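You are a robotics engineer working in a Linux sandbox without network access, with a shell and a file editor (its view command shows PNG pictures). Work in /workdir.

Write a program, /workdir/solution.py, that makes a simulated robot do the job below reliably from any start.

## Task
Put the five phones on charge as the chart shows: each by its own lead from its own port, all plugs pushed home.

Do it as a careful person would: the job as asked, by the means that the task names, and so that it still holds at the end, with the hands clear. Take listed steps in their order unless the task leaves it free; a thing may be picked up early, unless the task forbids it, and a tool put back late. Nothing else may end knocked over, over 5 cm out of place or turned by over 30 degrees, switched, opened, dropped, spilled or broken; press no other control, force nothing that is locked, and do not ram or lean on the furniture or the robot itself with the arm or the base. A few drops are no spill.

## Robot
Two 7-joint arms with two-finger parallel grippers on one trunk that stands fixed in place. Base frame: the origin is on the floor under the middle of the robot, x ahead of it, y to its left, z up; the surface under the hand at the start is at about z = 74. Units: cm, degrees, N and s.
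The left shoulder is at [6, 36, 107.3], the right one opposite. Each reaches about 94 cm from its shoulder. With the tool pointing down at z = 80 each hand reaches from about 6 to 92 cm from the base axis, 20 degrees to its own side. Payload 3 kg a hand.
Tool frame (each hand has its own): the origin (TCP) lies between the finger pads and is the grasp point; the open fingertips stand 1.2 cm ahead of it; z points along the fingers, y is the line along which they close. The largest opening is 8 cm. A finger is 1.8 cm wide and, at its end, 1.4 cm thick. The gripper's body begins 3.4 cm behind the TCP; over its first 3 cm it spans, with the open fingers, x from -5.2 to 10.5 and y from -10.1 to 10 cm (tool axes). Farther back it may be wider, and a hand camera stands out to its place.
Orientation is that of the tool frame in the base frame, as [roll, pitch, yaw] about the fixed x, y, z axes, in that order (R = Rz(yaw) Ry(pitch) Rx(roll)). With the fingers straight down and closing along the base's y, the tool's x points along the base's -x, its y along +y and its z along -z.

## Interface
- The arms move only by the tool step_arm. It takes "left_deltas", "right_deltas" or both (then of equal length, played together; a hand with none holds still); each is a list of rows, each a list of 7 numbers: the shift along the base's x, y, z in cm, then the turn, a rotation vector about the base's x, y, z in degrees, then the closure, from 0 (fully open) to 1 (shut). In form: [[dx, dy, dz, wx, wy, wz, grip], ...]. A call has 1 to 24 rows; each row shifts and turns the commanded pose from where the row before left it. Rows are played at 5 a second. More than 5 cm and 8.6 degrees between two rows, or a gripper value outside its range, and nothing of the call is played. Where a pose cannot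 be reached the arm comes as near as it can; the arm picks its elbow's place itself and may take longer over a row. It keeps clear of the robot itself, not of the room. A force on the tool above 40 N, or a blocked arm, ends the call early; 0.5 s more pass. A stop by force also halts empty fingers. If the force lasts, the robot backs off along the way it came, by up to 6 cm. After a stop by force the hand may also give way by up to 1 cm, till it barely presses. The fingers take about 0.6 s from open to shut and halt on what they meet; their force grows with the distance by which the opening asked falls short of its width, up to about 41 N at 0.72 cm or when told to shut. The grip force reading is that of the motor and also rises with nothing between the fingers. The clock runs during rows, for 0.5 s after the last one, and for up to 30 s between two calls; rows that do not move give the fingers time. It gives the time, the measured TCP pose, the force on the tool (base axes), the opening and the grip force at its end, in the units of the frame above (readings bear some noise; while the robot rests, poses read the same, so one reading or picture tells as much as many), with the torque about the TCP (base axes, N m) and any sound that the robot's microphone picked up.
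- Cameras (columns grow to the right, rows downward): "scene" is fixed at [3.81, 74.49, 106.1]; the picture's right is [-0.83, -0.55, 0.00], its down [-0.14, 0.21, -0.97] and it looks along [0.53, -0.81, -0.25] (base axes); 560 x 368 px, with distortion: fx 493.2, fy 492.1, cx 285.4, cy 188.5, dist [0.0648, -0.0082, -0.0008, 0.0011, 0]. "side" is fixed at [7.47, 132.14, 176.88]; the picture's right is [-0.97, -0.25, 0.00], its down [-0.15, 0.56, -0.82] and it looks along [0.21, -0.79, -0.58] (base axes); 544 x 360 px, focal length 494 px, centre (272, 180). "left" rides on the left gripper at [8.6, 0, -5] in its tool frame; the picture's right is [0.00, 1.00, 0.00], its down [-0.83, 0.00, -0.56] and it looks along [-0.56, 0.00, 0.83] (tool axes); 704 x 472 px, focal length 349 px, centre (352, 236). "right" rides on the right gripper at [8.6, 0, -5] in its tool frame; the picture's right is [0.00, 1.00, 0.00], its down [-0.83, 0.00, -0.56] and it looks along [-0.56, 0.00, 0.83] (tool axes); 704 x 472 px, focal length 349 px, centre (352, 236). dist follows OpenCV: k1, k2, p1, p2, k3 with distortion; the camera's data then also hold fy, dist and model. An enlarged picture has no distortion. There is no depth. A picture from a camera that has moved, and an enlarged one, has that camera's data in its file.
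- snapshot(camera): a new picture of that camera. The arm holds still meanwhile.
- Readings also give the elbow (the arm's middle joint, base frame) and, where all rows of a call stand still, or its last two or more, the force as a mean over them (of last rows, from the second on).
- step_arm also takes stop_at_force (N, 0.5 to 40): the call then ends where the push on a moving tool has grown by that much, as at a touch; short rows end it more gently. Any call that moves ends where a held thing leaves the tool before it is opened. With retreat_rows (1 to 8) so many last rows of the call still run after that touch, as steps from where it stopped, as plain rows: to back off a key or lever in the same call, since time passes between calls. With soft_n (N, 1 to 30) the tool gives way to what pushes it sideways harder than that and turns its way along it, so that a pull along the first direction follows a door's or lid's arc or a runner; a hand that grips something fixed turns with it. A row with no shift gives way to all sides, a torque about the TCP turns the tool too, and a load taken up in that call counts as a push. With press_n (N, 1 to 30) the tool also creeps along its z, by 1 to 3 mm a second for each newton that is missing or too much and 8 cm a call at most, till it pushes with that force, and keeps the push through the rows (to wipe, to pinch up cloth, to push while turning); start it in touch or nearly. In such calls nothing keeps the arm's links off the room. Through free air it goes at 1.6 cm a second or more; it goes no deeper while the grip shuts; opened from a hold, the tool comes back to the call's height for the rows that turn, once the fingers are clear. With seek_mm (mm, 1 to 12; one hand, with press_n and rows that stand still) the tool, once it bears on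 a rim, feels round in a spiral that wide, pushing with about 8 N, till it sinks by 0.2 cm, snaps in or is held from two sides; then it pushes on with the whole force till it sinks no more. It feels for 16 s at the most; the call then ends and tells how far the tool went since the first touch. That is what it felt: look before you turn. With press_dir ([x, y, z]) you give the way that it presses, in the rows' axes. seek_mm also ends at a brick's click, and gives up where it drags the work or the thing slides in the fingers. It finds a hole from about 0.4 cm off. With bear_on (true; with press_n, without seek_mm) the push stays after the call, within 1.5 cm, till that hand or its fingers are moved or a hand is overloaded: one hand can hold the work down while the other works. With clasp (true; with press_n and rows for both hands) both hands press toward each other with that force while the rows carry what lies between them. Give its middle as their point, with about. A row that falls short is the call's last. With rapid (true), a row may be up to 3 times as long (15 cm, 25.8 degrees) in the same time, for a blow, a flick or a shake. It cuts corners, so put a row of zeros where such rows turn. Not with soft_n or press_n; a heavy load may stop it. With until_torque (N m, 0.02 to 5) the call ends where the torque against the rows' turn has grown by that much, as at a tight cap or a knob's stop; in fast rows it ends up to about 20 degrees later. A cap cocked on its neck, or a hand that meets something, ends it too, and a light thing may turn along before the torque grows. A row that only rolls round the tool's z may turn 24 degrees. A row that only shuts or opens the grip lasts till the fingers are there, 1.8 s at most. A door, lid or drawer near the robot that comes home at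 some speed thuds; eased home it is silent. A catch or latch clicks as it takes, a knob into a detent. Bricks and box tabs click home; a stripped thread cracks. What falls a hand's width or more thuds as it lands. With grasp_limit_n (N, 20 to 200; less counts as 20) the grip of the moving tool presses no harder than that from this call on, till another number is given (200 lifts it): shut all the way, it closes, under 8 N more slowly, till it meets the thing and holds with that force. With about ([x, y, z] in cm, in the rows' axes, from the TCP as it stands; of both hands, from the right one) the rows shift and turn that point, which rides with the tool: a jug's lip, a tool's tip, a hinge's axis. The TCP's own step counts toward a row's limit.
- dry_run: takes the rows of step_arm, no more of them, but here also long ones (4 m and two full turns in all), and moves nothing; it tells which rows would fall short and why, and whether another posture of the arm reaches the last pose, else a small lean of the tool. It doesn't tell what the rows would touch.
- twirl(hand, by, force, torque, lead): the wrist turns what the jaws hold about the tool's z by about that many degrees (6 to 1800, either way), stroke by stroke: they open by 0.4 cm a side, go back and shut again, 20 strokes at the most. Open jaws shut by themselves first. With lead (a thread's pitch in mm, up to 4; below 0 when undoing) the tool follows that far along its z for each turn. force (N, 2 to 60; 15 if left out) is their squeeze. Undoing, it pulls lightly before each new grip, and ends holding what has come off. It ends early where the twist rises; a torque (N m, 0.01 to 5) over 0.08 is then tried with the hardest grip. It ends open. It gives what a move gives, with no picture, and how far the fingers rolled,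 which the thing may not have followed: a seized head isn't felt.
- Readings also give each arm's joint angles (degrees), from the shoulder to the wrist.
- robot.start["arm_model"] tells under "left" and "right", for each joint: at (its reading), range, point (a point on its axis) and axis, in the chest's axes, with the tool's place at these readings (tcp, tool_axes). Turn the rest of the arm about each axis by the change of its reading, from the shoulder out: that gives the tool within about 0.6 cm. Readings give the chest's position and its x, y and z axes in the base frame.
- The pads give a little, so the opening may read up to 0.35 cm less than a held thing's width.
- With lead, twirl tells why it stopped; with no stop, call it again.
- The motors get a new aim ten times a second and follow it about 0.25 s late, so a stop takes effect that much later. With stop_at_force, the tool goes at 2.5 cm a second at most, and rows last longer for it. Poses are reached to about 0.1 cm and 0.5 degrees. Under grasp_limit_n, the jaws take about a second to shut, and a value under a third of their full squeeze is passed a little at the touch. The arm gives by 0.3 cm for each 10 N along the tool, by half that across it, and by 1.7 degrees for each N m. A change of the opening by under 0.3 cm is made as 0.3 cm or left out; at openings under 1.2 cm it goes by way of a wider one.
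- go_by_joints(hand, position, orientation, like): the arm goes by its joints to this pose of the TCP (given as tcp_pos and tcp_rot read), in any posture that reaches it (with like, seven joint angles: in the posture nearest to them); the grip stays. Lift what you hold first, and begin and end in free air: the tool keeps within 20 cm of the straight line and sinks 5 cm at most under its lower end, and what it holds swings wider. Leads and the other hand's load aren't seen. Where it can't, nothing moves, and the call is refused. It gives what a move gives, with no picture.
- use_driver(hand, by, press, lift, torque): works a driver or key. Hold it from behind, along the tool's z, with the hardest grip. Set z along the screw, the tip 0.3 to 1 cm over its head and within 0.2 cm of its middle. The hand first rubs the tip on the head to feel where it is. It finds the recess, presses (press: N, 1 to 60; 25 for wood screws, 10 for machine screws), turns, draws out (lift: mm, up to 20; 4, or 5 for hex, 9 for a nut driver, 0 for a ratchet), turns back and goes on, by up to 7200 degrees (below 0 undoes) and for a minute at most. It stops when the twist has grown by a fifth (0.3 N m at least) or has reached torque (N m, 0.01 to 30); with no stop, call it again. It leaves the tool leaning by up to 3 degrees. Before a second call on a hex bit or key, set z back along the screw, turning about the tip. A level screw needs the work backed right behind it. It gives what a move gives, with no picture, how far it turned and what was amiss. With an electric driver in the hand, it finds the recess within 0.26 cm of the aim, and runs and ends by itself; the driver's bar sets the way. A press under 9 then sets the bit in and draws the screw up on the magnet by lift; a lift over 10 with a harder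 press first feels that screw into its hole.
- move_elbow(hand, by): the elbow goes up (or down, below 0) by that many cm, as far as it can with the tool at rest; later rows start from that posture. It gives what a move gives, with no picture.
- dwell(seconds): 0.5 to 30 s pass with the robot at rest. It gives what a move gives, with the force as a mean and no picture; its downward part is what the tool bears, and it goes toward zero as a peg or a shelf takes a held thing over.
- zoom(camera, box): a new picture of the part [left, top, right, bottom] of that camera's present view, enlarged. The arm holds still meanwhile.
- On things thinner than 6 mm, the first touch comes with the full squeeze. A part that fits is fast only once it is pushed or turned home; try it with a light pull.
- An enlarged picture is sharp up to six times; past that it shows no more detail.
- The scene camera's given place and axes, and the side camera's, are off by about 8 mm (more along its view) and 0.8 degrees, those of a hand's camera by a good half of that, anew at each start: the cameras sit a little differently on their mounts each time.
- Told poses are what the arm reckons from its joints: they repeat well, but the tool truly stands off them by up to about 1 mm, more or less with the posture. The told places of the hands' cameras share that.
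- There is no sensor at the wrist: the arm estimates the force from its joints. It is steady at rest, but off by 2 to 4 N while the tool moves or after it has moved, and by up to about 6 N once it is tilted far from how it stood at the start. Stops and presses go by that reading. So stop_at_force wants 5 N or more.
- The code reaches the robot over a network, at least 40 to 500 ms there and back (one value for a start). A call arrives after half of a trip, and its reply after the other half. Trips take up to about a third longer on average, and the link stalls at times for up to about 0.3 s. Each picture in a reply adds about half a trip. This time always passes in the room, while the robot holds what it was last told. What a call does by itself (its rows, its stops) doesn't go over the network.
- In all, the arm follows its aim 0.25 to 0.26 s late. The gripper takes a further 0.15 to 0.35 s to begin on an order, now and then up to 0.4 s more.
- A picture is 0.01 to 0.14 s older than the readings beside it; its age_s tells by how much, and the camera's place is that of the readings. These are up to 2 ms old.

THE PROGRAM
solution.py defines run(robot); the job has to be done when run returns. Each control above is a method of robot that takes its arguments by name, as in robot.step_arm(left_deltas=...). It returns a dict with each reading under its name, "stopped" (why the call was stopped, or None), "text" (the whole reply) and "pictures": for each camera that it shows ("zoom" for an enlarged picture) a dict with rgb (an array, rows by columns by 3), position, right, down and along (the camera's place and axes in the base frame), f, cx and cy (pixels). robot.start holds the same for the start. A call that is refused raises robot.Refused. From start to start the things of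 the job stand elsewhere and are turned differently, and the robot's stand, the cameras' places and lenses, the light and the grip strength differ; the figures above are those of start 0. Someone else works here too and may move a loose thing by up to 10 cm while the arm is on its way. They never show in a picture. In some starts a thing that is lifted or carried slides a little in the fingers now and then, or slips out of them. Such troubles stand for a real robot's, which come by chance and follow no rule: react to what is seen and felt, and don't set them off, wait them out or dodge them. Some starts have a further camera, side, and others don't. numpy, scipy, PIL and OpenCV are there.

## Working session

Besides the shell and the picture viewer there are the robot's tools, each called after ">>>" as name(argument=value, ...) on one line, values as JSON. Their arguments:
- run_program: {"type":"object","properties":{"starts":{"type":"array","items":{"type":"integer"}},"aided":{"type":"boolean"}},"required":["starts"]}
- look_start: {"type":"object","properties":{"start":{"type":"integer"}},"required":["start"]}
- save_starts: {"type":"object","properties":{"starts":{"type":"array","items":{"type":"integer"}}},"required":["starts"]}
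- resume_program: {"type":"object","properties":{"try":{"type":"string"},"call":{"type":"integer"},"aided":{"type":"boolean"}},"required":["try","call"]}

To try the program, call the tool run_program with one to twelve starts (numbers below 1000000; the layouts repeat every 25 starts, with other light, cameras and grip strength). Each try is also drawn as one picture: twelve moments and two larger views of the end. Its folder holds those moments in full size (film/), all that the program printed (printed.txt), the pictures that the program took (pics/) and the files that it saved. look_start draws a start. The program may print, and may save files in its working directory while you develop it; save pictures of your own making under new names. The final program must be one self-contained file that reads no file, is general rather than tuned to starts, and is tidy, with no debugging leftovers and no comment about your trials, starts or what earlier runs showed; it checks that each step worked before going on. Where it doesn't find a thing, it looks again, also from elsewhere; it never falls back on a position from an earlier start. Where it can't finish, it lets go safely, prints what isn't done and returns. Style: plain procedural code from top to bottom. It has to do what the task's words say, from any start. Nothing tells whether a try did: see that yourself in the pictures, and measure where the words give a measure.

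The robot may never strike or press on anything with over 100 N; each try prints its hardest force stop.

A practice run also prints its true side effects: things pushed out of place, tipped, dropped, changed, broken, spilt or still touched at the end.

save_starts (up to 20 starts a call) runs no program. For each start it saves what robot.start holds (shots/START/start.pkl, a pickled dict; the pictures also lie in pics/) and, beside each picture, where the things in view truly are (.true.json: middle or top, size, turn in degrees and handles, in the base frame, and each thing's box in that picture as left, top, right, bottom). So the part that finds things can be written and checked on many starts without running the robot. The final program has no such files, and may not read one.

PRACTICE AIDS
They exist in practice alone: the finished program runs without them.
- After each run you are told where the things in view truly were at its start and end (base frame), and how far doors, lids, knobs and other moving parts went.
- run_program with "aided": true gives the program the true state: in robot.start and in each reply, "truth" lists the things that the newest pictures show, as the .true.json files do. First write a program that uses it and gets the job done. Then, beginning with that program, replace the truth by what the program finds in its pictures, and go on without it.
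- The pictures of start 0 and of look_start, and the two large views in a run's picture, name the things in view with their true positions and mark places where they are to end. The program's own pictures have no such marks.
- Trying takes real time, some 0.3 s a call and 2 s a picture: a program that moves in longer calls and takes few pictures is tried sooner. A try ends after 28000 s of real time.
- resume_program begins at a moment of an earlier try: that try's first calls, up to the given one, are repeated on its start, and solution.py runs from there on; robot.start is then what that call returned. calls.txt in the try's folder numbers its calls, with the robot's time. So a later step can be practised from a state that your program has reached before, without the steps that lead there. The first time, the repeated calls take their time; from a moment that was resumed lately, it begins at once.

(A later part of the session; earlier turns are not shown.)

View /workdir/view/a.png

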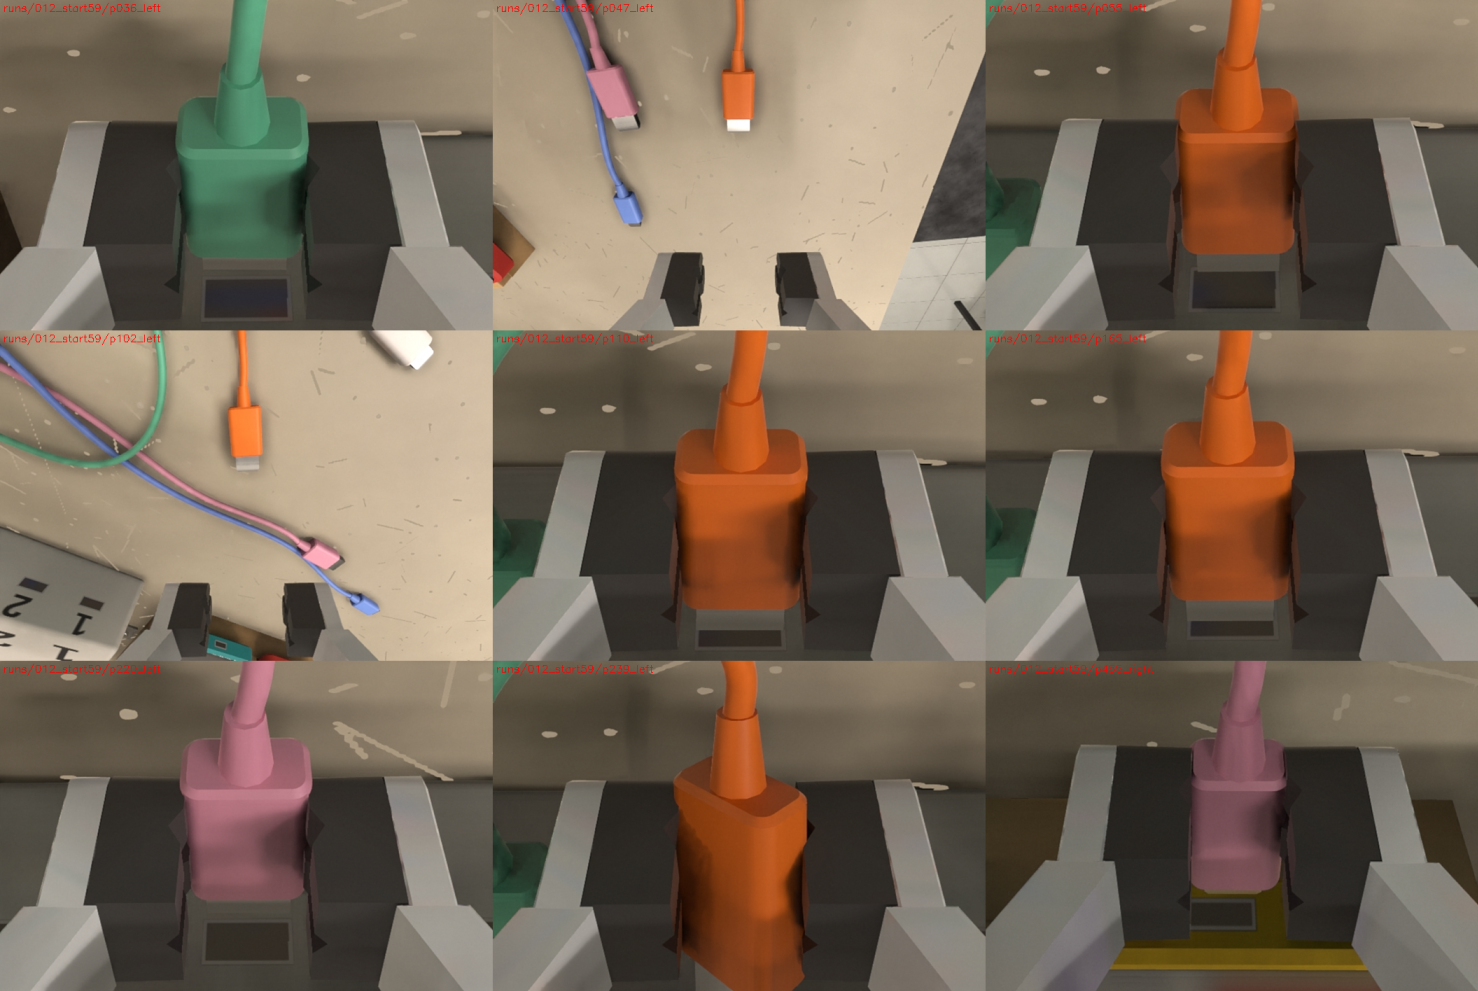

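```bash
cd /workdir && cat > tr.py <<'E'
import sys,pickle,glob,numpy as np
D=sys.argv[1]; keys=sys.argv[2].split(',')
for f in sorted(glob.glob(D+'/p*.pkl')):
    p=pickle.load(open(f,'rb'))
    for n,t in p['truth'].items():
        if all(k in n for k in keys): print(f[-14:-4],np.round(p['hand'],1),n,{k:v for k,v in t.items() if k not in('name','box','size')})
E
python3 tr.py runs/012_start59 orange,flat | cut -c1-220 | head -40; python3 tr.py runs/012_start59 pink,oval | tail -8| cut -c1-220;  python3 tr.py runs/012_start59 yellow | cut -c1-220 | sed -n '1p;$p'
```

```text
/p002_left [ 5.00e+01  1.91e+01  1.05e+02  1.00e-01 -1.00e-01  0.00e+00] orange flat plug {'centre': [49.7, 32.7, 74.4], 'yaw': -6.0, 'tilt': 90, 'foot_top_z': [74.0, 74.9]}
p003_right [ 5.00e+01 -2.30e+01  1.05e+02  1.00e-01 -1.00e-01  0.00e+00] orange flat plug {'centre': [49.7, 32.7, 74.4], 'yaw': -6.0, 'tilt': 90, 'foot_top_z': [74.0, 74.9]}
/p010_left [ 56.7  30.9 101.8  -0.3 -24.8   0. ] orange flat plug {'centre': [49.7, 32.7, 74.4], 'yaw': -6.0, 'tilt': 90, 'foot_top_z': [74.0, 74.9]}
p011_right [ 5.660e+01 -1.330e+01  1.018e+02  0.000e+00 -2.530e+01  1.000e-01] orange flat plug {'centre': [49.7, 32.7, 74.4], 'yaw': -6.0, 'tilt': 90, 'foot_top_z': [74.0, 74.9]}
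/p013_left [61.  34.4 84.9  0.1 19.9  0. ] orange flat plug {'centre': [49.7, 32.7, 74.4], 'yaw': -6.0, 'tilt': 90, 'foot_top_z': [74.0, 74.9]}
p014_right [ 61.1 -13.3  85.   -0.3  19.8  -0.2] orange flat plug {'centre': [49.7, 32.7, 74.4], 'yaw': -6.0, 'tilt': 90, 'foot_top_z': [74.0, 74.9]}
/p017_left [61.3 12.6 86.   0.2 20.   0.1] orange flat plug {'centre': [49.7, 32.7, 74.4], 'yaw': -6.0, 'tilt': 90, 'foot_top_z': [74.0, 74.9]}
/p019_left [ 6.620e+01  1.240e+01  1.065e+02 -1.000e-01  3.290e+01 -2.000e-01] orange flat plug {'centre': [49.7, 32.7, 74.4], 'yaw': -6.0, 'tilt': 90, 'foot_top_z': [74.0, 74.9]}
/p021_left [ 7.030e+01  1.260e+01  1.081e+02 -2.000e-01  3.000e+01 -1.000e-01] orange flat plug {'centre': [49.7, 32.7, 74.4], 'yaw': -6.0, 'tilt': 90, 'foot_top_z': [74.0, 74.9]}
/p023_left [ 5.700e+01  3.020e+01  1.018e+02 -1.000e-01 -2.470e+01  2.000e-01] orange flat plug {'centre': [49.7, 32.7, 74.4], 'yaw': -6.0, 'tilt': 90, 'foot_top_z': [74.0, 74.9]}
p024_right [ 5.700e+01 -1.360e+01  1.018e+02 -1.000e-01 -2.500e+01 -1.000e-01] orange flat plug {'centre': [49.7, 32.7, 74.4], 'yaw': -6.0, 'tilt': 90, 'foot_top_z': [74.0, 74.9]}
/p028_left [55.3 45.2 82.6 77.7  0.1  0.2] orange flat plug {'centre': [49.7, 32.7, 74.4], 'yaw': -6.0, 'tilt': 90, 'foot_top_z': [74.0, 74.9]}
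/p036_left [63.   5.3 78.  -0.2 -0.1  0.4] orange flat plug {'centre': [49.7, 32.7, 74.4], 'yaw': -8.0, 'tilt': 90, 'foot_top_z': [74.0, 74.9]}
/p042_left [ 57.   30.4 101.9  -0.3 -24.5  -0.4] orange flat plug {'centre': [49.7, 32.7, 74.4], 'yaw': -8.0, 'tilt': 90, 'foot_top_z': [74.0, 74.9]}
p043_right [ 5.700e+01 -1.360e+01  1.018e+02  0.000e+00 -2.520e+01  1.000e-01] orange flat plug {'centre': [49.7, 32.7, 74.4], 'yaw': -8.0, 'tilt': 90, 'foot_top_z': [74.0, 74.9]}
/p047_left [50.2 36.6 82.6 82.1 -0.2  0.1] orange flat plug {'centre': [49.7, 32.7, 74.4], 'yaw': -8.0, 'tilt': 90, 'foot_top_z': [74.0, 74.9]}
/p055_left [62.9  9.1 78.2 -0.1 -0.  -0. ] orange flat plug {'centre': [63.5, 9.0, 77.0], 'yaw': -90.0, 'tilt': 96, 'foot_top_z': [76.4, 77.7]}
/p097_left [ 57.   30.4 101.9   0.  -24.8  -0. ] orange flat plug {'centre': [51.4, 22.0, 74.6], 'yaw': -52.0, 'tilt': 99, 'foot_top_z': [73.8, 75.4]}
p098_right [ 57.  -13.6 101.8   0.  -24.9   0. ] orange flat plug {'centre': [51.4, 22.0, 74.6], 'yaw': -52.0, 'tilt': 99, 'foot_top_z': [73.8, 75.4]}
/p102_left [54.3 24.2 82.6 34.9  0.3  0. ] orange flat plug {'centre': [51.4, 22.0, 74.6], 'yaw': -52.0, 'tilt': 99, 'foot_top_z': [73.8, 75.4]}
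/p110_left [62.9  9.  78.1  0.1  0.2  0.3] orange flat plug {'centre': [63.0, 8.9, 77.4], 'yaw': -90.0, 'tilt': 99, 'foot_top_z': [76.6, 78.2]}
/p152_left [ 57.   30.3 101.9  -0.2 -24.7  -0.2] orange flat plug {'centre': [49.0, 7.9, 74.6], 'yaw': -99.0, 'tilt': 98, 'foot_top_z': [73.9, 75.3]}
p153_right [ 5.700e+01 -1.360e+01  1.019e+02  1.000e-01 -2.490e+01 -1.000e-01] orange flat plug {'centre': [49.0, 7.9, 74.6], 'yaw': -99.0, 'tilt': 98, 'foot_top_z': [73.9, 75.3]}
/p157_left [ 52.2   7.1  82.6 -16.2  -0.1  -0. ] orange flat plug {'centre': [49.0, 7.9, 74.6], 'yaw': -99.0, 'tilt': 98, 'foot_top_z': [73.9, 75.3]}
/p165_left [63.   8.9 78.2 -0.1  0.1  0.2] orange flat plug {'centre': [63.1, 8.9, 77.4], 'yaw': -90.0, 'tilt': 98, 'foot_top_z': [76.7, 78.2]}
/p207_left [ 5.700e+01  3.040e+01  1.018e+02  2.000e-01 -2.510e+01  1.000e-01] orange flat plug {'centre': [52.5, 22.0, 75.1], 'yaw': -58.0, 'tilt': 113, 'foot_top_z': [73.5, 76.7]}
p208_right [ 5.700e+01 -1.360e+01  1.018e+02 -2.000e-01 -2.490e+01  1.000e-01] orange flat plug {'centre': [52.5, 22.0, 75.1], 'yaw': -58.0, 'tilt': 113, 'foot_top_z': [73.5, 76.7]}
/p212_left [55.9 35.6 82.6 90.1 -0.   0. ] orange flat plug {'centre': [52.5, 22.0, 75.1], 'yaw': -58.0, 'tilt': 113, 'foot_top_z': [73.5, 76.7]}
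/p220_left [62.9 16.2 78.3 -0.3  0.3 -0. ] orange flat plug {'centre': [52.5, 22.0, 75.1], 'yaw': -58.0, 'tilt': 113, 'foot_top_z': [73.5, 76.7]}
/p226_left [ 57.   30.4 101.9   0.  -25.   -0.4] orange flat plug {'centre': [52.5, 22.0, 75.1], 'yaw': -58.0, 'tilt': 113, 'foot_top_z': [73.5, 76.7]}
p227_right [ 5.700e+01 -1.360e+01  1.018e+02  1.000e-01 -2.490e+01 -2.000e-01] orange flat plug {'centre': [52.5, 22.0, 75.1], 'yaw': -58.0, 'tilt': 113, 'foot_top_z': [73.5, 76.7]}
/p231_left [56.  22.7 82.6  9.7 -0.2 -0.1] orange flat plug {'centre': [52.5, 22.0, 75.1], 'yaw': -58.0, 'tilt': 113, 'foot_top_z': [73.5, 76.7]}
/p239_left [62.9  9.  78.2  0.1  0.2 -0. ] orange flat plug {'centre': [62.8, 8.9, 78.0], 'yaw': -68.0, 'tilt': 114, 'foot_top_z': [76.3, 79.6]}
/p248_left [ 5.690e+01  3.040e+01  1.018e+02 -1.000e-01 -2.500e+01 -2.000e-01] orange flat plug {'centre': [50.9, 22.6, 75.0], 'yaw': -38.0, 'tilt': 108, 'foot_top_z': [73.6, 76.4]}
p249_right [ 5.690e+01 -1.360e+01  1.018e+02 -1.000e-01 -2.490e+01 -0.000e+00] orange flat plug {'centre': [50.9, 22.6, 75.0], 'yaw': -38.0, 'tilt': 108, 'foot_top_z': [73.6, 76.4]}
/p253_left [52.8 25.8 82.6 58.2  0.1  0.3] orange flat plug {'centre': [50.9, 22.6, 75.0], 'yaw': -38.0, 'tilt': 108, 'foot_top_z': [73.6, 76.4]}
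/p261_left [62.9  9.  77.9  0.1 -0.1 -0.1] orange flat plug {'centre': [62.9, 8.9, 77.7], 'yaw': -101.0, 'tilt': 109, 'foot_top_z': [76.3, 79.2]}
/p303_left [ 5.700e+01  3.040e+01  1.018e+02 -1.000e-01 -2.480e+01 -1.000e-01] orange flat plug {'centre': [51.0, 23.0, 75.2], 'yaw': -44.0, 'tilt': 111, 'foot_top_z': [73.5, 76.8]}
p304_right [ 5.690e+01 -1.360e+01  1.018e+02 -1.000e-01 -2.490e+01 -1.000e-01] orange flat plug {'centre': [51.0, 23.0, 75.2], 'yaw': -44.0, 'tilt': 111, 'foot_top_z': [73.5, 76.8]}
/p308_left [58.3 43.5 82.6 85.9 -0.   0.1] orange flat plug {'centre': [51.0, 23.0, 75.2], 'yaw': -44.0, 'tilt': 111, 'foot_top_z': [73.5, 76.8]}
/p484_left [ 45.4  31.8  82.6 123.   -0.   -0. ] pink oval plug {'centre': [64.9, -4.9, 77.1], 'yaw': -90.0, 'tilt': 93, 'foot_top_z': [76.6, 77.6]}
/p492_left [62.9  9.  78.4 -0.2 -0.1  0.3] pink oval plug {'centre': [64.9, -4.9, 77.1], 'yaw': -90.0, 'tilt': 93, 'foot_top_z': [76.6, 77.6]}
/p501_left [ 57.   30.4 101.9   0.  -24.7   0.2] pink oval plug {'centre': [64.9, -4.9, 77.1], 'yaw': -90.0, 'tilt': 92, 'foot_top_z': [76.6, 77.6]}
p502_right [ 5.690e+01 -1.360e+01  1.018e+02 -1.000e-01 -2.490e+01 -1.000e-01] pink oval plug {'centre': [64.9, -4.9, 77.1], 'yaw': -90.0, 'tilt': 92, 'foot_top_z': [76.6, 77.6]}
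p505_right [ 50.6 -26.6  82.6 -95.1  -0.3  -0.1] pink oval plug {'centre': [64.9, -4.9, 77.1], 'yaw': -90.0, 'tilt': 92, 'foot_top_z': [76.7, 77.6]}
p513_right [ 63.  -21.7  78.2   0.4   0.2   0.3] pink oval plug {'centre': [64.9, -4.9, 77.1], 'yaw': -90.0, 'tilt': 92, 'foot_top_z': [76.7, 77.6]}
/p519_left [ 57.   30.4 101.9   0.  -25.   -0. ] pink oval plug {'centre': [64.9, -4.9, 77.1], 'yaw': -90.0, 'tilt': 92, 'foot_top_z': [76.7, 77.6]}
p520_right [ 5.700e+01 -1.360e+01  1.018e+02  1.000e-01 -2.500e+01  1.000e-01] pink oval plug {'centre': [64.9, -4.9, 77.1], 'yaw': -90.0, 'tilt': 92, 'foot_top_z': [76.7, 77.6]}
/p017_left [61.3 12.6 86.   0.2 20.   0.1] yellow cased phone {'centre': [73.8, -4.9, 77.2], 'yaw': -90.0, 'tilt': 0, 'foot_top_z': [76.5, 77.9]}
/p492_left [62.9  9.  78.4 -0.2 -0.1  0.3] yellow cased phone {'centre': [73.6, -4.9, 77.2], 'yaw': -90.0, 'tilt': 0, 'foot_top_z': [76.5, 77.9]}
```

```bash
cd /workdir && D=runs/012_start59; python3 pk.py view/a.png 3 0.75 $D/p042_left.pkl $D/p097_left.pkl $D/p152_left.pkl $D/p207_left.pkl $D/p157_left.pkl $D/p231_left.pkl $D/p253_left.pkl $D/p345_left.pkl $D/p361_right.pkl
```

```text
(no output)
```

View /workdir/view/a.png

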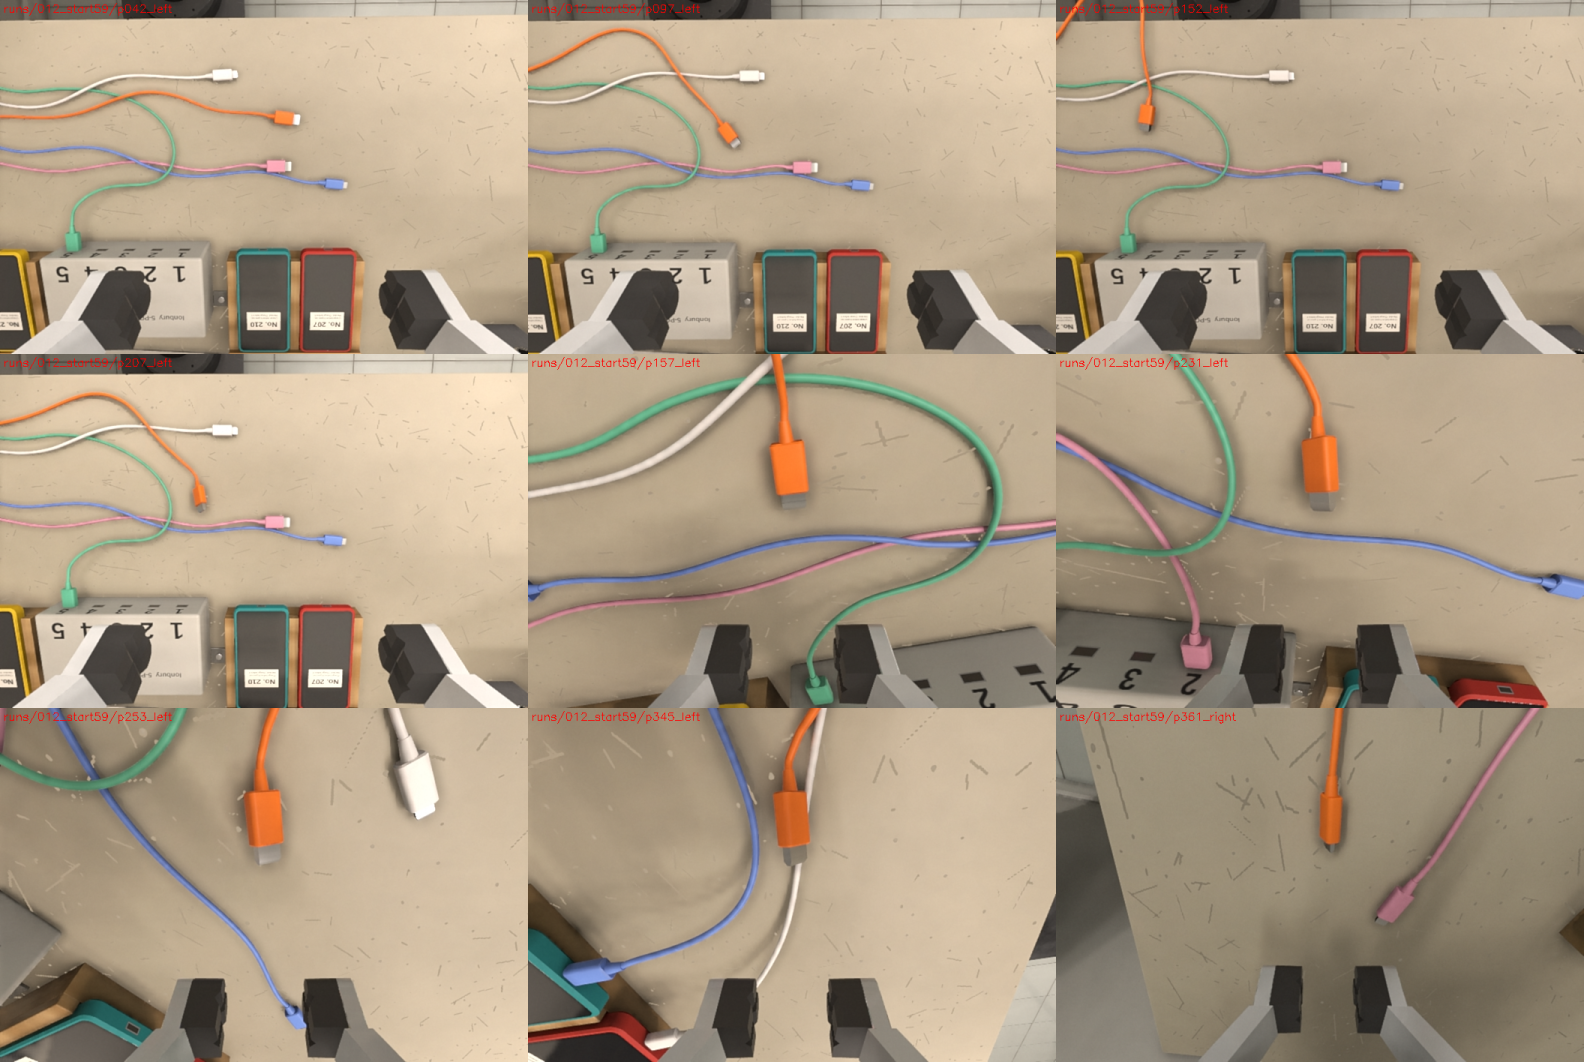

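```bash
cd /workdir && python3 tr.py runs/012_start59 white,oval | grep -E "p32|p33|p34" | cut -c1-200; cat > ih0.py <<'E'
import pickle,cv2,numpy as np
exec(''.join(open('src/'+f).read() for f in ('a_head.py','b_motion.py','c_fixed.py','d_leads.py')))
ims=[]
for f,kind,off in (('p036_left','flat',(0.2,0,-0.82)),('p315_left','oval',(0.2,0,-0.86)),('p421_left','flat',(0.3,0,-1.17)),('p334_left','oval',(-0.45,0,-0.96))):
    p=pickle.load(open(f'runs/012_start59/{f}.pkl','rb')); im=p['rgb'][:,:,::-1].copy(); s=PLUGS[kind]
    print(im.shape,p['f'])
    c=p['hand'][:3]+off
    for x in(-1.2,1.2):
        for y in (-1,1):
            for z in (-1,1):
                q=project(p,c+[x,y*s['width']/2,z*s['height']/2]); cv2.circle(im,tuple(int(v) for v in q),2,(0,0,255),-1)
    ims.append(cv2.resize(im[40:440,200:504],None,fx=1.3,fy=1.3,interpolation=cv2.INTER_CUBIC))
cv2.imwrite('view/a.png',np.hstack(ims))
E
python3 ih0.py
```

```text
/p321_left [ 57.   30.5 101.9   0.  -24.8   0. ] white oval plug {'centre': [44.3, 24.9, 74.4], 'yaw': -2.0, 'tilt': 90, 'foot_top_z': [74.0, 74.8]}
p322_right [ 5.700e+01 -1.370e+01  1.018e+02  0.000e+00 -2.520e+01 -1.000e-01] white oval plug {'centre': [44.3, 24.9, 74.4], 'yaw': -2.0, 'tilt': 90, 'foot_top_z': [74.0, 74.8]}
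/p326_left [44.2 29.1 82.6 90.1  0.2 -0. ] white oval plug {'centre': [44.3, 24.9, 74.4], 'yaw': -2.0, 'tilt': 90, 'foot_top_z': [74.0, 74.8]}
/p334_left [63.3 38.5 78.1 -0.5 -0.2  0.1] white oval plug {'centre': [62.8, 38.4, 77.1], 'yaw': -90.0, 'tilt': 95, 'foot_top_z': [76.6, 77.7]}
/p340_left [ 5.710e+01  3.030e+01  1.018e+02 -2.000e-01 -2.500e+01 -1.000e-01] white oval plug {'centre': [65.1, 38.3, 77.1], 'yaw': -89.0, 'tilt': 94, 'foot_top_z': [76.5, 77.6]}
p341_right [ 57.  -13.7 101.9   0.  -25.   -0.2] white oval plug {'centre': [65.1, 38.3, 77.1], 'yaw': -89.0, 'tilt': 94, 'foot_top_z': [76.5, 77.6]}
/p345_left [52.8 28.1 82.7 76.8  0.3 -0. ] white oval plug {'centre': [65.1, 38.3, 77.1], 'yaw': -89.0, 'tilt': 94, 'foot_top_z': [76.5, 77.6]}
(472, 704, 3) 933.3
(472, 704, 3) 929.8
(472, 704, 3) 962.6
(472, 704, 3) 944.1
```

View /workdir/view/a.png

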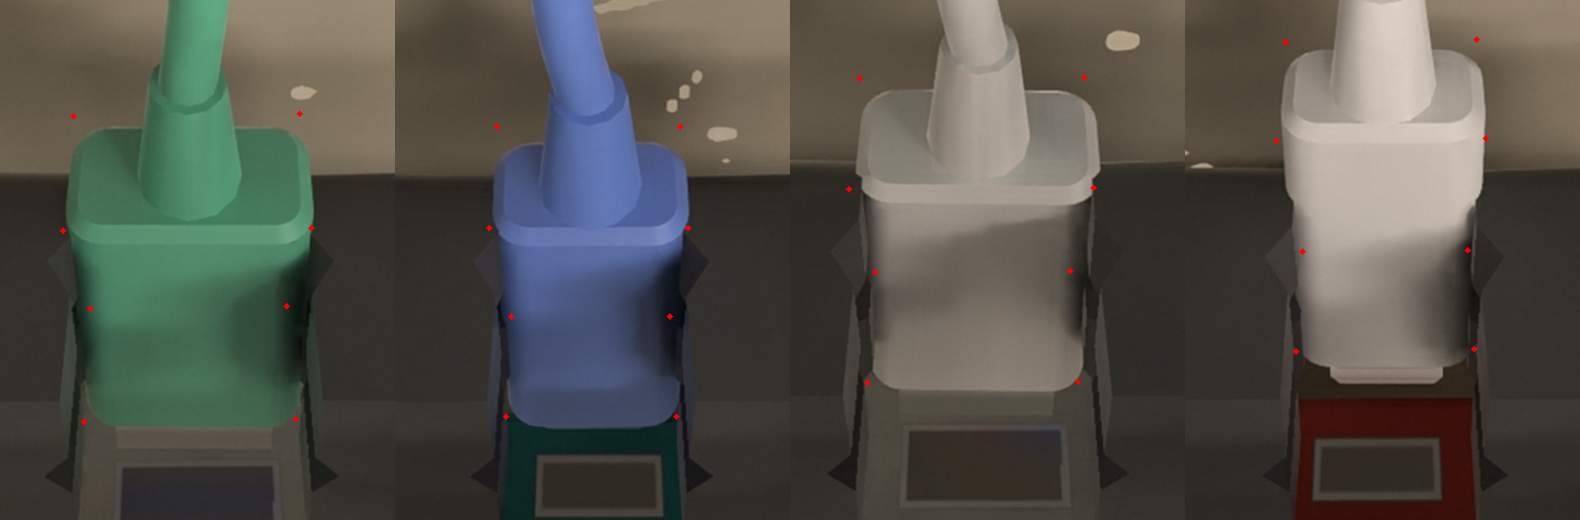

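```bash
cd /workdir && cat > ih1.py <<'E'
import pickle,cv2,numpy as np,sys,glob,time
exec(''.join(open('src/'+f).read() for f in ('a_head.py','b_motion.py','c_fixed.py','d_leads.py')))
DIM=dict(flat=dict(W=1.6,H=0.9,r=0.25,b=0.08,L=2.4,r0=0.36,r1=0.27,cl=1.0),oval=dict(W=1.3,H=0.8,r=0.25,b=0.08,L=2.4,r0=0.36,r1=0.27,cl=1.0))
def ring(W,H,r,x,n=48):
    a=np.linspace(0,2*np.pi,720,endpoint=False)+1e-3
    p=np.c_[np.sign(np.cos(a))*(W/2-r)+r*np.cos(a),np.sign(np.sin(a))*(H/2-r)+r*np.sin(a)]
    p=np.r_[p,p[:1]]; s=np.r_[0,np.cumsum(np.linalg.norm(np.diff(p,axis=0),axis=1))]
    def at(t): return np.c_[np.full(n,x),np.interp(t%s[-1],s,p[:,0]),np.interp(t%s[-1],s,p[:,1])]
    t=np.linspace(0,s[-1],n,endpoint=False)
    return at(t),at(t+0.01)
def edges(d,roll):
    R=turned(0,0,roll); out=[]
    def add(pq,keep):
        p,q=R.apply(pq[0]),R.apply(pq[1]); t=(q-p)/np.linalg.norm(q-p,axis=1)[:,None]; k=keep(p,t); out.append((p[k],q[k]))
    W,H,r,b,L=d['W'],d['H'],d['r'],d['b'],d['L']
    add(ring(W,H,r,-L/2+b),lambda p,t:(t[:,1]>-0.3)&(np.abs(p[:,1])>0.4))
    add(ring(W,H,r,-L/2+b),lambda p,t:t[:,1]<-0.3)
    add(ring(W-2*b,H-2*b,r-b,-L/2),lambda p,t:t[:,1]<0.1)
    add(ring(W,H,r,L/2-b),lambda p,t:t[:,1]<-0.5)
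    add(ring(2*d['r1'],2*d['r1'],d['r1'],-L/2-d['cl'],20),lambda p,t:t[:,1]<0.1)
    s=np.linspace(0.1,0.9,6); p=np.concatenate([np.c_[-L/2-s*d['cl'],sg*(d['r0']+(d['r1']-d['r0'])*s),0*s] for sg in(-1,1)])
    out.append((p,p+np.c_[-d['cl']+0*p[:,0],np.sign(p[:,1])*(d['r1']-d['r0']),0*p[:,0]]*0.01))
    return out
def tensor(pic,sig):
    im=cv2.GaussianBlur(np.log(pic['rgb'].astype(np.float32)+12),(0,0),1.0)
    gy,gx=np.gradient(im,axis=(0,1))
    J=np.dstack([(gx*gx).sum(2),(gx*gy).sum(2),(gy*gy).sum(2)])
    return cv2.GaussianBlur(J,(0,0),sig) if sig else J
def score(pic,J,E,centres,pitch):
    R=turned(0,pitch); tot=0; parts=[]
    for p,q in E:
        p,q=R.apply(p),R.apply(q); c0=centres.mean(0)
        t=project(pic,q+c0)-project(pic,p+c0); t/=np.linalg.norm(t,axis=1)[:,None]
        v=np.nan_to_num(sample(J,project(pic,centres[:,None]+p)))
        e=np.maximum(v[...,0]*t[:,1]**2-2*v[...,1]*t[:,0]*t[:,1]+v[...,2]*t[:,0]**2,0)**0.25
        parts.append(e.mean(1))
    return np.array(parts)
WT=np.array([1.5,1,1,1.5,0.5,0.5])
def fit(pic,kind,guess,d=None,rolls=(0,)):
    d=d or DIM[kind]; ray=guess-pic['position']; ray/=np.linalg.norm(ray); side=np.array([0,1.,0]); up=np.cross(ray,side)
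    best=(-1,guess,0,0)
    for sig,(a,b,c),pit,ro in ((2.0,(np.arange(-.9,.91,.3),np.arange(-.8,.81,.04),[0]),np.arange(-20,21,2),rolls),
                            (0.8,(np.arange(-.4,.41,.1),np.arange(-.1,.101,.02),np.arange(-.15,.151,.03)),np.arange(-3,3.1,1),(0,)),
                            (0,(np.arange(-.16,.161,.04),np.arange(-.03,.031,.01),np.arange(-.03,.031,.01)),np.arange(-1,1.1,.5),(0,))):
        J=tensor(pic,sig); _,c0,p0,r0=best; best=(-1,)
        C=c0+np.array(np.meshgrid(a,b,c)).reshape(3,-1).T@np.array([ray,up,side])
        for r in np.array(ro)+r0:
            E=edges(d,r)
            for p in pit+p0:
                s=WT@score(pic,J,E,C,p)/WT.sum(); k=s.argmax()
                if s[k]>best[0]: best=(s[k],C[k],p,r)
    return best
def held(p):
    for n,t in p['truth'].items():
        if 'plug' in n and np.linalg.norm(np.array(t['centre'])-p['hand'][:3])<2: return n,t
def draw(p,d,b):
    im=p['rgb'][:,:,::-1].copy(); im=cv2.resize(im,None,fx=2,fy=2,interpolation=cv2.INTER_CUBIC)
    for P,_ in edges(d,b[3]):
        for q in project(p,turned(0,b[2]).apply(P)+b[1]): cv2.circle(im,tuple(int(round(2*v+0.5)) for v in q),2,(0,0,255),-1)
    return im[60:860,450:960]
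if __name__=='__main__':
    ims=[]
    for f in sorted(glob.glob('runs/012_start59/p*.pkl')):
        p=pickle.load(open(f,'rb'))
        if p['f']<600 or not held(p): continue
        n,t=held(p); kind='flat' if 'flat' in n else 'oval'; t0=time.time()
        b=fit(p,kind,p['hand'][:3]+[0.2,0,-0.9],rolls=(-45,-30,-15,0,15,30,45))
        print(f[-14:-4],n,'%.3f'%b[0],np.round(b[1]-p['hand'][:3],2),b[2],b[3],'truth',np.round(t['centre']-p['hand'][:3],2),t['tilt']-90,'%.1fs'%(time.time()-t0))
        ims.append(draw(p,DIM[kind],b))
    from mont import mont
    cv2.imwrite('view/a.png',mont([ims[i] for i in (0,1,5,7,8,12)],6,0.55))
E
python3 ih1.py
```

```text
/p036_left green flat plug 0.275 [ 0.06  0.02 -0.67] 0.5 0 truth [ 0.15 -0.04 -0.85] 0 0.4s
/p055_left orange flat plug 0.347 [ 0.48  0.01 -1.02] 6.0 0 truth [ 0.56 -0.06 -1.15] 6 0.3s
/p110_left orange flat plug 0.354 [ 0.02  0.02 -0.54] 9.0 0 truth [ 0.1  -0.1  -0.67] 9 0.3s
/p165_left orange flat plug 0.348 [ 0.04  0.02 -0.62] 8.5 0 truth [ 0.1  -0.03 -0.76] 8 0.3s
/p220_left pink flat plug 0.259 [ 0.02  0.01 -0.69] 8.0 0 truth [ 0.19  0.   -1.07] 1 0.4s
/p239_left orange flat plug 0.245 [ 0.05  0.01 -0.32] 21.0 45 truth [-0.14 -0.09 -0.15] 24 0.4s
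/p261_left orange flat plug 0.317 [-0.21  0.04 -0.06] 18.5 -30 truth [-0.03 -0.08 -0.22] 19 0.4s
/p315_left blue oval plug 0.395 [ 0.15  0.01 -0.72] 1.0 0 truth [ 0.16 -0.03 -0.89] 0 0.4s
/p334_left white oval plug 0.348 [ 1.31 -0.   -0.79] -20.0 0 truth [-0.49 -0.1  -1.04] 5 0.4s
/p386_left blue flat plug 0.277 [ 0.38  0.02 -0.87] 2.0 0 truth [ 0.43 -0.03 -0.94] 1 0.4s
/p421_left white flat plug 0.326 [ 0.14  0.04 -0.99] 0.5 0 truth [ 0.27 -0.01 -1.15] 0 0.4s
p455_right pink oval plug 0.303 [ 0.55  0.12 -0.89] 2.5 0 truth [ 0.41  0.09 -0.81] 1 0.4s
p473_right green oval plug 0.306 [ 0.29  0.   -1.01] 2.0 0 truth [ 0.37  0.01 -1.18] 0 0.4s
/p492_left orange flat plug 0.278 [-0.28 -0.02 -0.27] 17.0 -45 truth [-0.21 -0.09 -0.46] 17 0.4s
p513_right orange oval plug 0.331 [ 0.48  0.13 -0.95] 1.0 0 truth [ 0.35  0.12 -0.87] 0 0.4s
```

View /workdir/view/a.png

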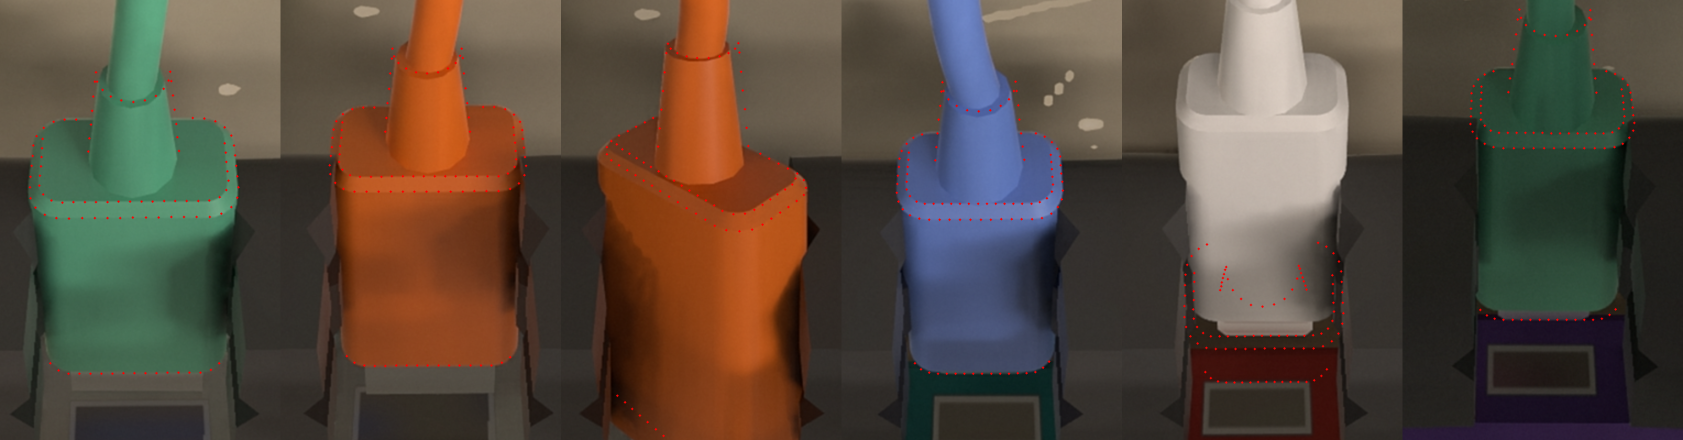

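```bash
cd /workdir && cat > ih2.py <<'E'
from ih1 import *
from scipy.optimize import minimize
D='runs/012_start59/'
sets=dict(flat=[('p036_left',0),('p055_left',6),('p110_left',9),('p165_left',8),('p220_left',0.7),('p386_left',0.7),('p421_left',0)],oval=[('p315_left',0),('p334_left',5),('p455_right',0.7),('p473_right',0),('p513_right',0)])
for kind,L in sets.items():
    d=dict(DIM[kind]); P=[]
    for f,pit in L:
        p=pickle.load(open(D+f+'.pkl','rb')); P.append([p,tensor(p,0.6),np.array(held(p)[1]['centre'],float),pit])
    def refine(wide):
        E=edges(d,0)
        for e in P:
            p,J,c,pit=e; ray=c-p['position']; ray/=np.linalg.norm(ray); side=np.array([0,1.,0]); up=np.cross(ray,side); w=wide
            C=c+np.array(np.meshgrid(np.arange(-8,9)*0.04*w,np.arange(-8,9)*0.01*w*1.5,np.arange(-8,9)*0.01*w*1.5)).reshape(3,-1).T@np.array([ray,up,side])
            e[2]=C[(WT@score(p,J,E,C,pit)).argmax()]
    def total(): 
        E=edges(d,0); return np.mean([WT@score(p,J,E,c[None],pit)[:,0] for p,J,c,pit in P])/WT.sum()
    refine(1.3)
    for it in range(4):
        for k in ('r1','cl','r0','b','r','H','L'):
            v0=d[k]; best=(-1,v0)
            for v in v0+np.arange(-6,7)*(0.02 if k in('cl','r') else 0.01):
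                d[k]=v; 
                if d['r']<d['b']+0.01: continue
                s=total()
                if s>best[0]: best=(s,v)
            d[k]=best[1]
        refine(0.4)
    print(kind,{k:round(float(v),3) for k,v in d.items()},total())
    for p,J,c,pit in P: print('  ',np.round(c-held(p)[1]['centre'],2),np.round(score(p,J,edges(d,0),c[None],pit)[:,0],2))
E
python3 ih2.py
```

```text
flat {'W': 1.6, 'H': 0.9, 'r': 0.27, 'b': 0.08, 'L': 2.41, 'r0': 0.35, 'r1': 0.23, 'cl': 0.9} 0.3343327444671782
   [-0.11  0.05  0.19] [0.38 0.26 0.28 0.26 0.27 0.32]
   [-0.09  0.07  0.14] [0.36 0.33 0.33 0.39 0.37 0.37]
   [-0.07  0.12  0.13] [0.44 0.27 0.34 0.41 0.39 0.38]
   [-0.12  0.05  0.17] [0.42 0.28 0.35 0.4  0.41 0.38]
   [-0.14  0.01  0.18] [0.32 0.25 0.28 0.28 0.26 0.36]
   [-0.22  0.05  0.16] [0.24 0.29 0.32 0.3  0.3  0.31]
   [-0.17  0.05  0.18] [0.46 0.3  0.2  0.39 0.21 0.42]
oval {'W': 1.3, 'H': 0.8, 'r': 0.25, 'b': 0.08, 'L': 2.41, 'r0': 0.35, 'r1': 0.24, 'cl': 0.92} 0.33647410232505487
   [-0.13  0.04  0.23] [0.44 0.3  0.24 0.6  0.29 0.33]
   [0.   0.11 0.18] [0.48 0.18 0.25 0.31 0.19 0.39]
   [ 0.03  0.   -0.04] [0.19 0.34 0.36 0.41 0.17 0.24]
   [-0.02 -0.    0.08] [0.32 0.33 0.19 0.39 0.22 0.31]
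   [-0.03 -0.02  0.02] [0.27 0.32 0.34 0.47 0.34 0.37]
```

```bash
cd /workdir && cat > src/d_plug_in_hand.py <<'E'


# ---------------------------------------------------------------- a plug in the fingers

def ring(x, width, height, corner, count):
    """Points evenly round a rounded rectangle across a plug's axis, and the outline's direction at each."""
    angle = np.radians(np.arange(0.5, 361.0))
    outline = np.stack([np.sign(wave) * (side / 2 - corner) + corner * wave
                        for wave, side in ((np.cos(angle), width), (np.sin(angle), height))])
    length = np.r_[0, np.cumsum(np.linalg.norm(np.diff(outline), axis=0))]
    marks = np.linspace(0, length[-1], count, endpoint=False)
    points, further = (np.stack([np.full(count, x)] + [np.interp(marks + on, length, part) for part in outline], 1)
                       for on in (0, 0.01))
    return points, (further - points) / 0.01


def plug_edges(kind, roll):
    """The edges of a plug that show from behind and above, as (weight, points, directions) about its middle."""
    width, height, rear = PLUGS[kind]["width"], PLUGS[kind]["height"], -BODY / 2
    parts = ((1.5, ring(rear + BEVEL, width, height, CORNER, 48), (-0.3, 2)),
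             (1.0, ring(rear + BEVEL, width, height, CORNER, 48), (-2, -0.3)),
             (1.0, ring(rear, width - 2 * BEVEL, height - 2 * BEVEL, CORNER - BEVEL, 48), (-2, 0.1)),
             (1.5, ring(-rear - BEVEL, width, height, CORNER, 48), (-2, -0.5)),
             (0.7, ring(rear - SLEEVE, 2 * SLEEVE_RADIUS, 2 * SLEEVE_RADIUS, SLEEVE_RADIUS, 20), (-2, 0.1)))
    edges = []
    for weight, outline, (least, most) in parts:
        points, directions = (turned(roll=roll).apply(part) for part in outline)
        shown = (least < directions[:, 1]) & (directions[:, 1] < most)
        shown &= (directions[:, 1] < 0.1) | (np.abs(points[:, 1]) > 0.4)
        edges.append((weight, points[shown], directions[shown]))
    return edges


def edge_strength(pic, tensor, points, directions, middles):
    """How strong the picture's edges are along the given ones, for each of the plug's supposed middles."""
    along = project(pic, middles.mean(0) + points + 0.01 * directions) - project(pic, middles.mean(0) + points)
    u, v = (along / np.linalg.norm(along, axis=1)[:, None]).T
    seen = np.nan_to_num(sample(tensor, project(pic, middles[:, None] + points)))
    return np.maximum(seen[..., 0] * v * v - 2 * seen[..., 1] * u * v + seen[..., 2] * u * u, 0) ** 0.25


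def fit_held_plug(pic, pose, kind):
    """The pose of the plug in the fingers, relative to the hand at pose, from a picture of that hand's camera."""
    back = turned(*pose[3:]).inv()
    pic = dict(pic, position=back.apply(pic["position"] - pose[:3]), **{axis: back.apply(pic[axis]) for axis in AXES})
    down, right = np.gradient(cv2.GaussianBlur(np.log(pic["rgb"] + np.float32(12)), (0, 0), 1.0), axis=(0, 1))
    sharp = np.dstack([(right * right).sum(2), (right * down).sum(2), (down * down).sum(2)])
    across = np.linalg.norm(cv2.blur(down, (41, 1)), axis=2) ** 0.5
    best = np.array([GRIP_BACK, 0, -0.9, 0, 0, 0])
    ray = (best[:3] - pic["position"]) / np.linalg.norm(best[:3] - pic["position"])
    axes = np.array([ray, np.cross(ray, heading(90)), heading(90)])
    stages = ((2.0, (0.3, 0.04, 0.07), (4, 22, 1), np.arange(-22, 23, 2), np.arange(-45, 46, 15)),
              (0.8, (0.1, 0.02, 0.03), (4, 5, 3), np.arange(-3, 4), (-5, 0, 5)),
              (0.3, (0.04, 0.01, 0.01), (4, 3, 3), np.arange(-1, 1.1, 0.5), (0,)))
    for blur, steps, counts, pitches, rolls in stages:
        tensor, most = cv2.GaussianBlur(sharp, (0, 0), blur), -np.inf
        shifts = np.meshgrid(*(step * np.arange(-count, count + 1) for step, count in zip(steps, counts)))
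        middles, pitches = best[:3] + np.reshape(shifts, (3, -1)).T @ axes, best[4] + pitches
        for roll in best[5] + np.array(rolls):
            edges = plug_edges(kind, roll)
            back_line = np.outer(np.arange(-0.8, 0.95, 0.05), heading(0)) + UP * PLUGS[kind]["height"] / 2
            for pitch in pitches:
                turn = turned(0, pitch)
                score = sum(weight * edge_strength(pic, tensor, turn.apply(points), turn.apply(ways), middles).mean(1)
                            for weight, points, ways in edges)
                score -= np.nan_to_num(sample(across, project(pic, middles[:, None] + turn.apply(back_line)))).max(1)
                if score.max() > most:
                    most, best = score.max(), pose_at(middles[score.argmax()], 0, pitch, roll)
    return best, most
E
sed -i 's/^BODY = 2.4$/BODY, BEVEL, CORNER = 2.4, 0.08, 0.26\nSLEEVE, SLEEVE_RADIUS = 0.9, 0.235/' src/a_head.py
cat > ih3.py <<'E'
import pickle,cv2,numpy as np,sys,glob,time
exec(''.join(open('src/'+f).read() for f in ('a_head.py','b_motion.py','c_fixed.py','d_leads.py','d_plug_in_hand.py')))
np.set_printoptions(precision=2,suppress=True,linewidth=200)
def held(p):
    for n,t in p['truth'].items():
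        if 'plug' in n and np.linalg.norm(np.array(t['centre'])-p['hand'][:3])<2: return n,t
def draw(p,kind,b):
    im=p['rgb'][:,:,::-1].copy(); im=cv2.resize(im,None,fx=2,fy=2,interpolation=cv2.INTER_CUBIC); R=turned(*p['hand'][3:])
    for _,P,_ in plug_edges(kind,b[5]):
        for q in project(p,p['hand'][:3]+R.apply(turned(0,b[4]).apply(P)+b[:3])): cv2.circle(im,tuple(int(round(2*v+0.5)) for v in q),2,(0,0,255),-1)
    return im[60:860,450:960]
if __name__=='__main__':
    ims=[]
    for f in sorted(sum((glob.glob(a) for a in sys.argv[1:]),[])):
        p=pickle.load(open(f,'rb'))
        if p['f']<600 or not held(p): continue
        n,t=held(p); kind='flat' if 'flat' in n else 'oval'; t0=time.time()
        b,s=fit_held_plug(p,p['hand'],kind); tr=turned(*p['hand'][3:]).inv().apply(t['centre']-p['hand'][:3])
        print(f[5:8],f[-14:-4],n,'%.2f'%s,b[[0,1,2,4,5]],'err',b[:3]-tr,t['tilt']-90,'%.1fs'%(time.time()-t0))
        ims.append(draw(p,kind,b))
    from mont import mont
    cv2.imwrite('view/a.png',mont(ims[:16],8,0.38))
E
python3 ih3.py 'runs/012_start59/p*.pkl'
```

```text
012 /p036_left green flat plug 1.57 [ 0.08  0.01 -0.68  0.5   0.  ] err [-0.07  0.06  0.17] 0 1.0s
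012 /p055_left orange flat plug 2.00 [ 0.45  0.01 -1.    6.    0.  ] err [-0.11  0.07  0.15] 6 1.0s
012 /p110_left orange flat plug 2.13 [ 0.02  0.02 -0.54  9.    0.  ] err [-0.07  0.12  0.13] 9 1.0s
012 /p165_left orange flat plug 2.03 [-0.04  0.01 -0.57  8.    0.  ] err [-0.14  0.04  0.19] 8 0.9s
012 /p220_left pink flat plug 1.46 [  0.97  -0.03  -0.29 -14.     0.  ] err [ 0.78 -0.03  0.79] 1 1.0s
012 /p239_left orange flat plug 1.79 [-0.22 -0.03 -0.08 23.5  40.  ] err [-0.08  0.06  0.07] 24 1.0s
012 /p261_left orange flat plug 1.89 [ -0.25   0.04  -0.04  18.5  -30.  ] err [-0.22  0.12  0.18] 19 1.0s
012 /p315_left blue oval plug 2.14 [ 0.04  0.01 -0.67  0.5   0.  ] err [-0.12  0.04  0.22] 0 0.9s
012 /p334_left white oval plug 1.66 [  1.29   0.    -0.78 -20.     0.  ] err [1.78 0.11 0.26] 5 0.9s
012 /p386_left blue flat plug 1.60 [ 0.21  0.02 -0.77  1.    0.  ] err [-0.22  0.05  0.17] 1 0.9s
012 /p421_left white flat plug 1.51 [  0.92  -0.01  -0.31 -14.5    0.  ] err [ 0.65 -0.    0.84] 0 1.0s
012 p455_right pink oval plug 1.66 [ 0.92  0.1  -1.12  3.5   0.  ] err [ 0.52  0.   -0.31] 1 0.9s
012 p473_right green oval plug 1.70 [ 0.26  0.   -0.99  2.    0.  ] err [-0.12 -0.01  0.19] 0 0.9s
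012 /p492_left orange flat plug 2.05 [ -0.32   0.    -0.22  17.   -40.  ] err [-0.11  0.09  0.24] 17 0.9s
012 p513_right orange oval plug 1.92 [ 0.3   0.1  -0.83  0.    0.  ] err [-0.05 -0.01  0.04] 0 0.9s
```

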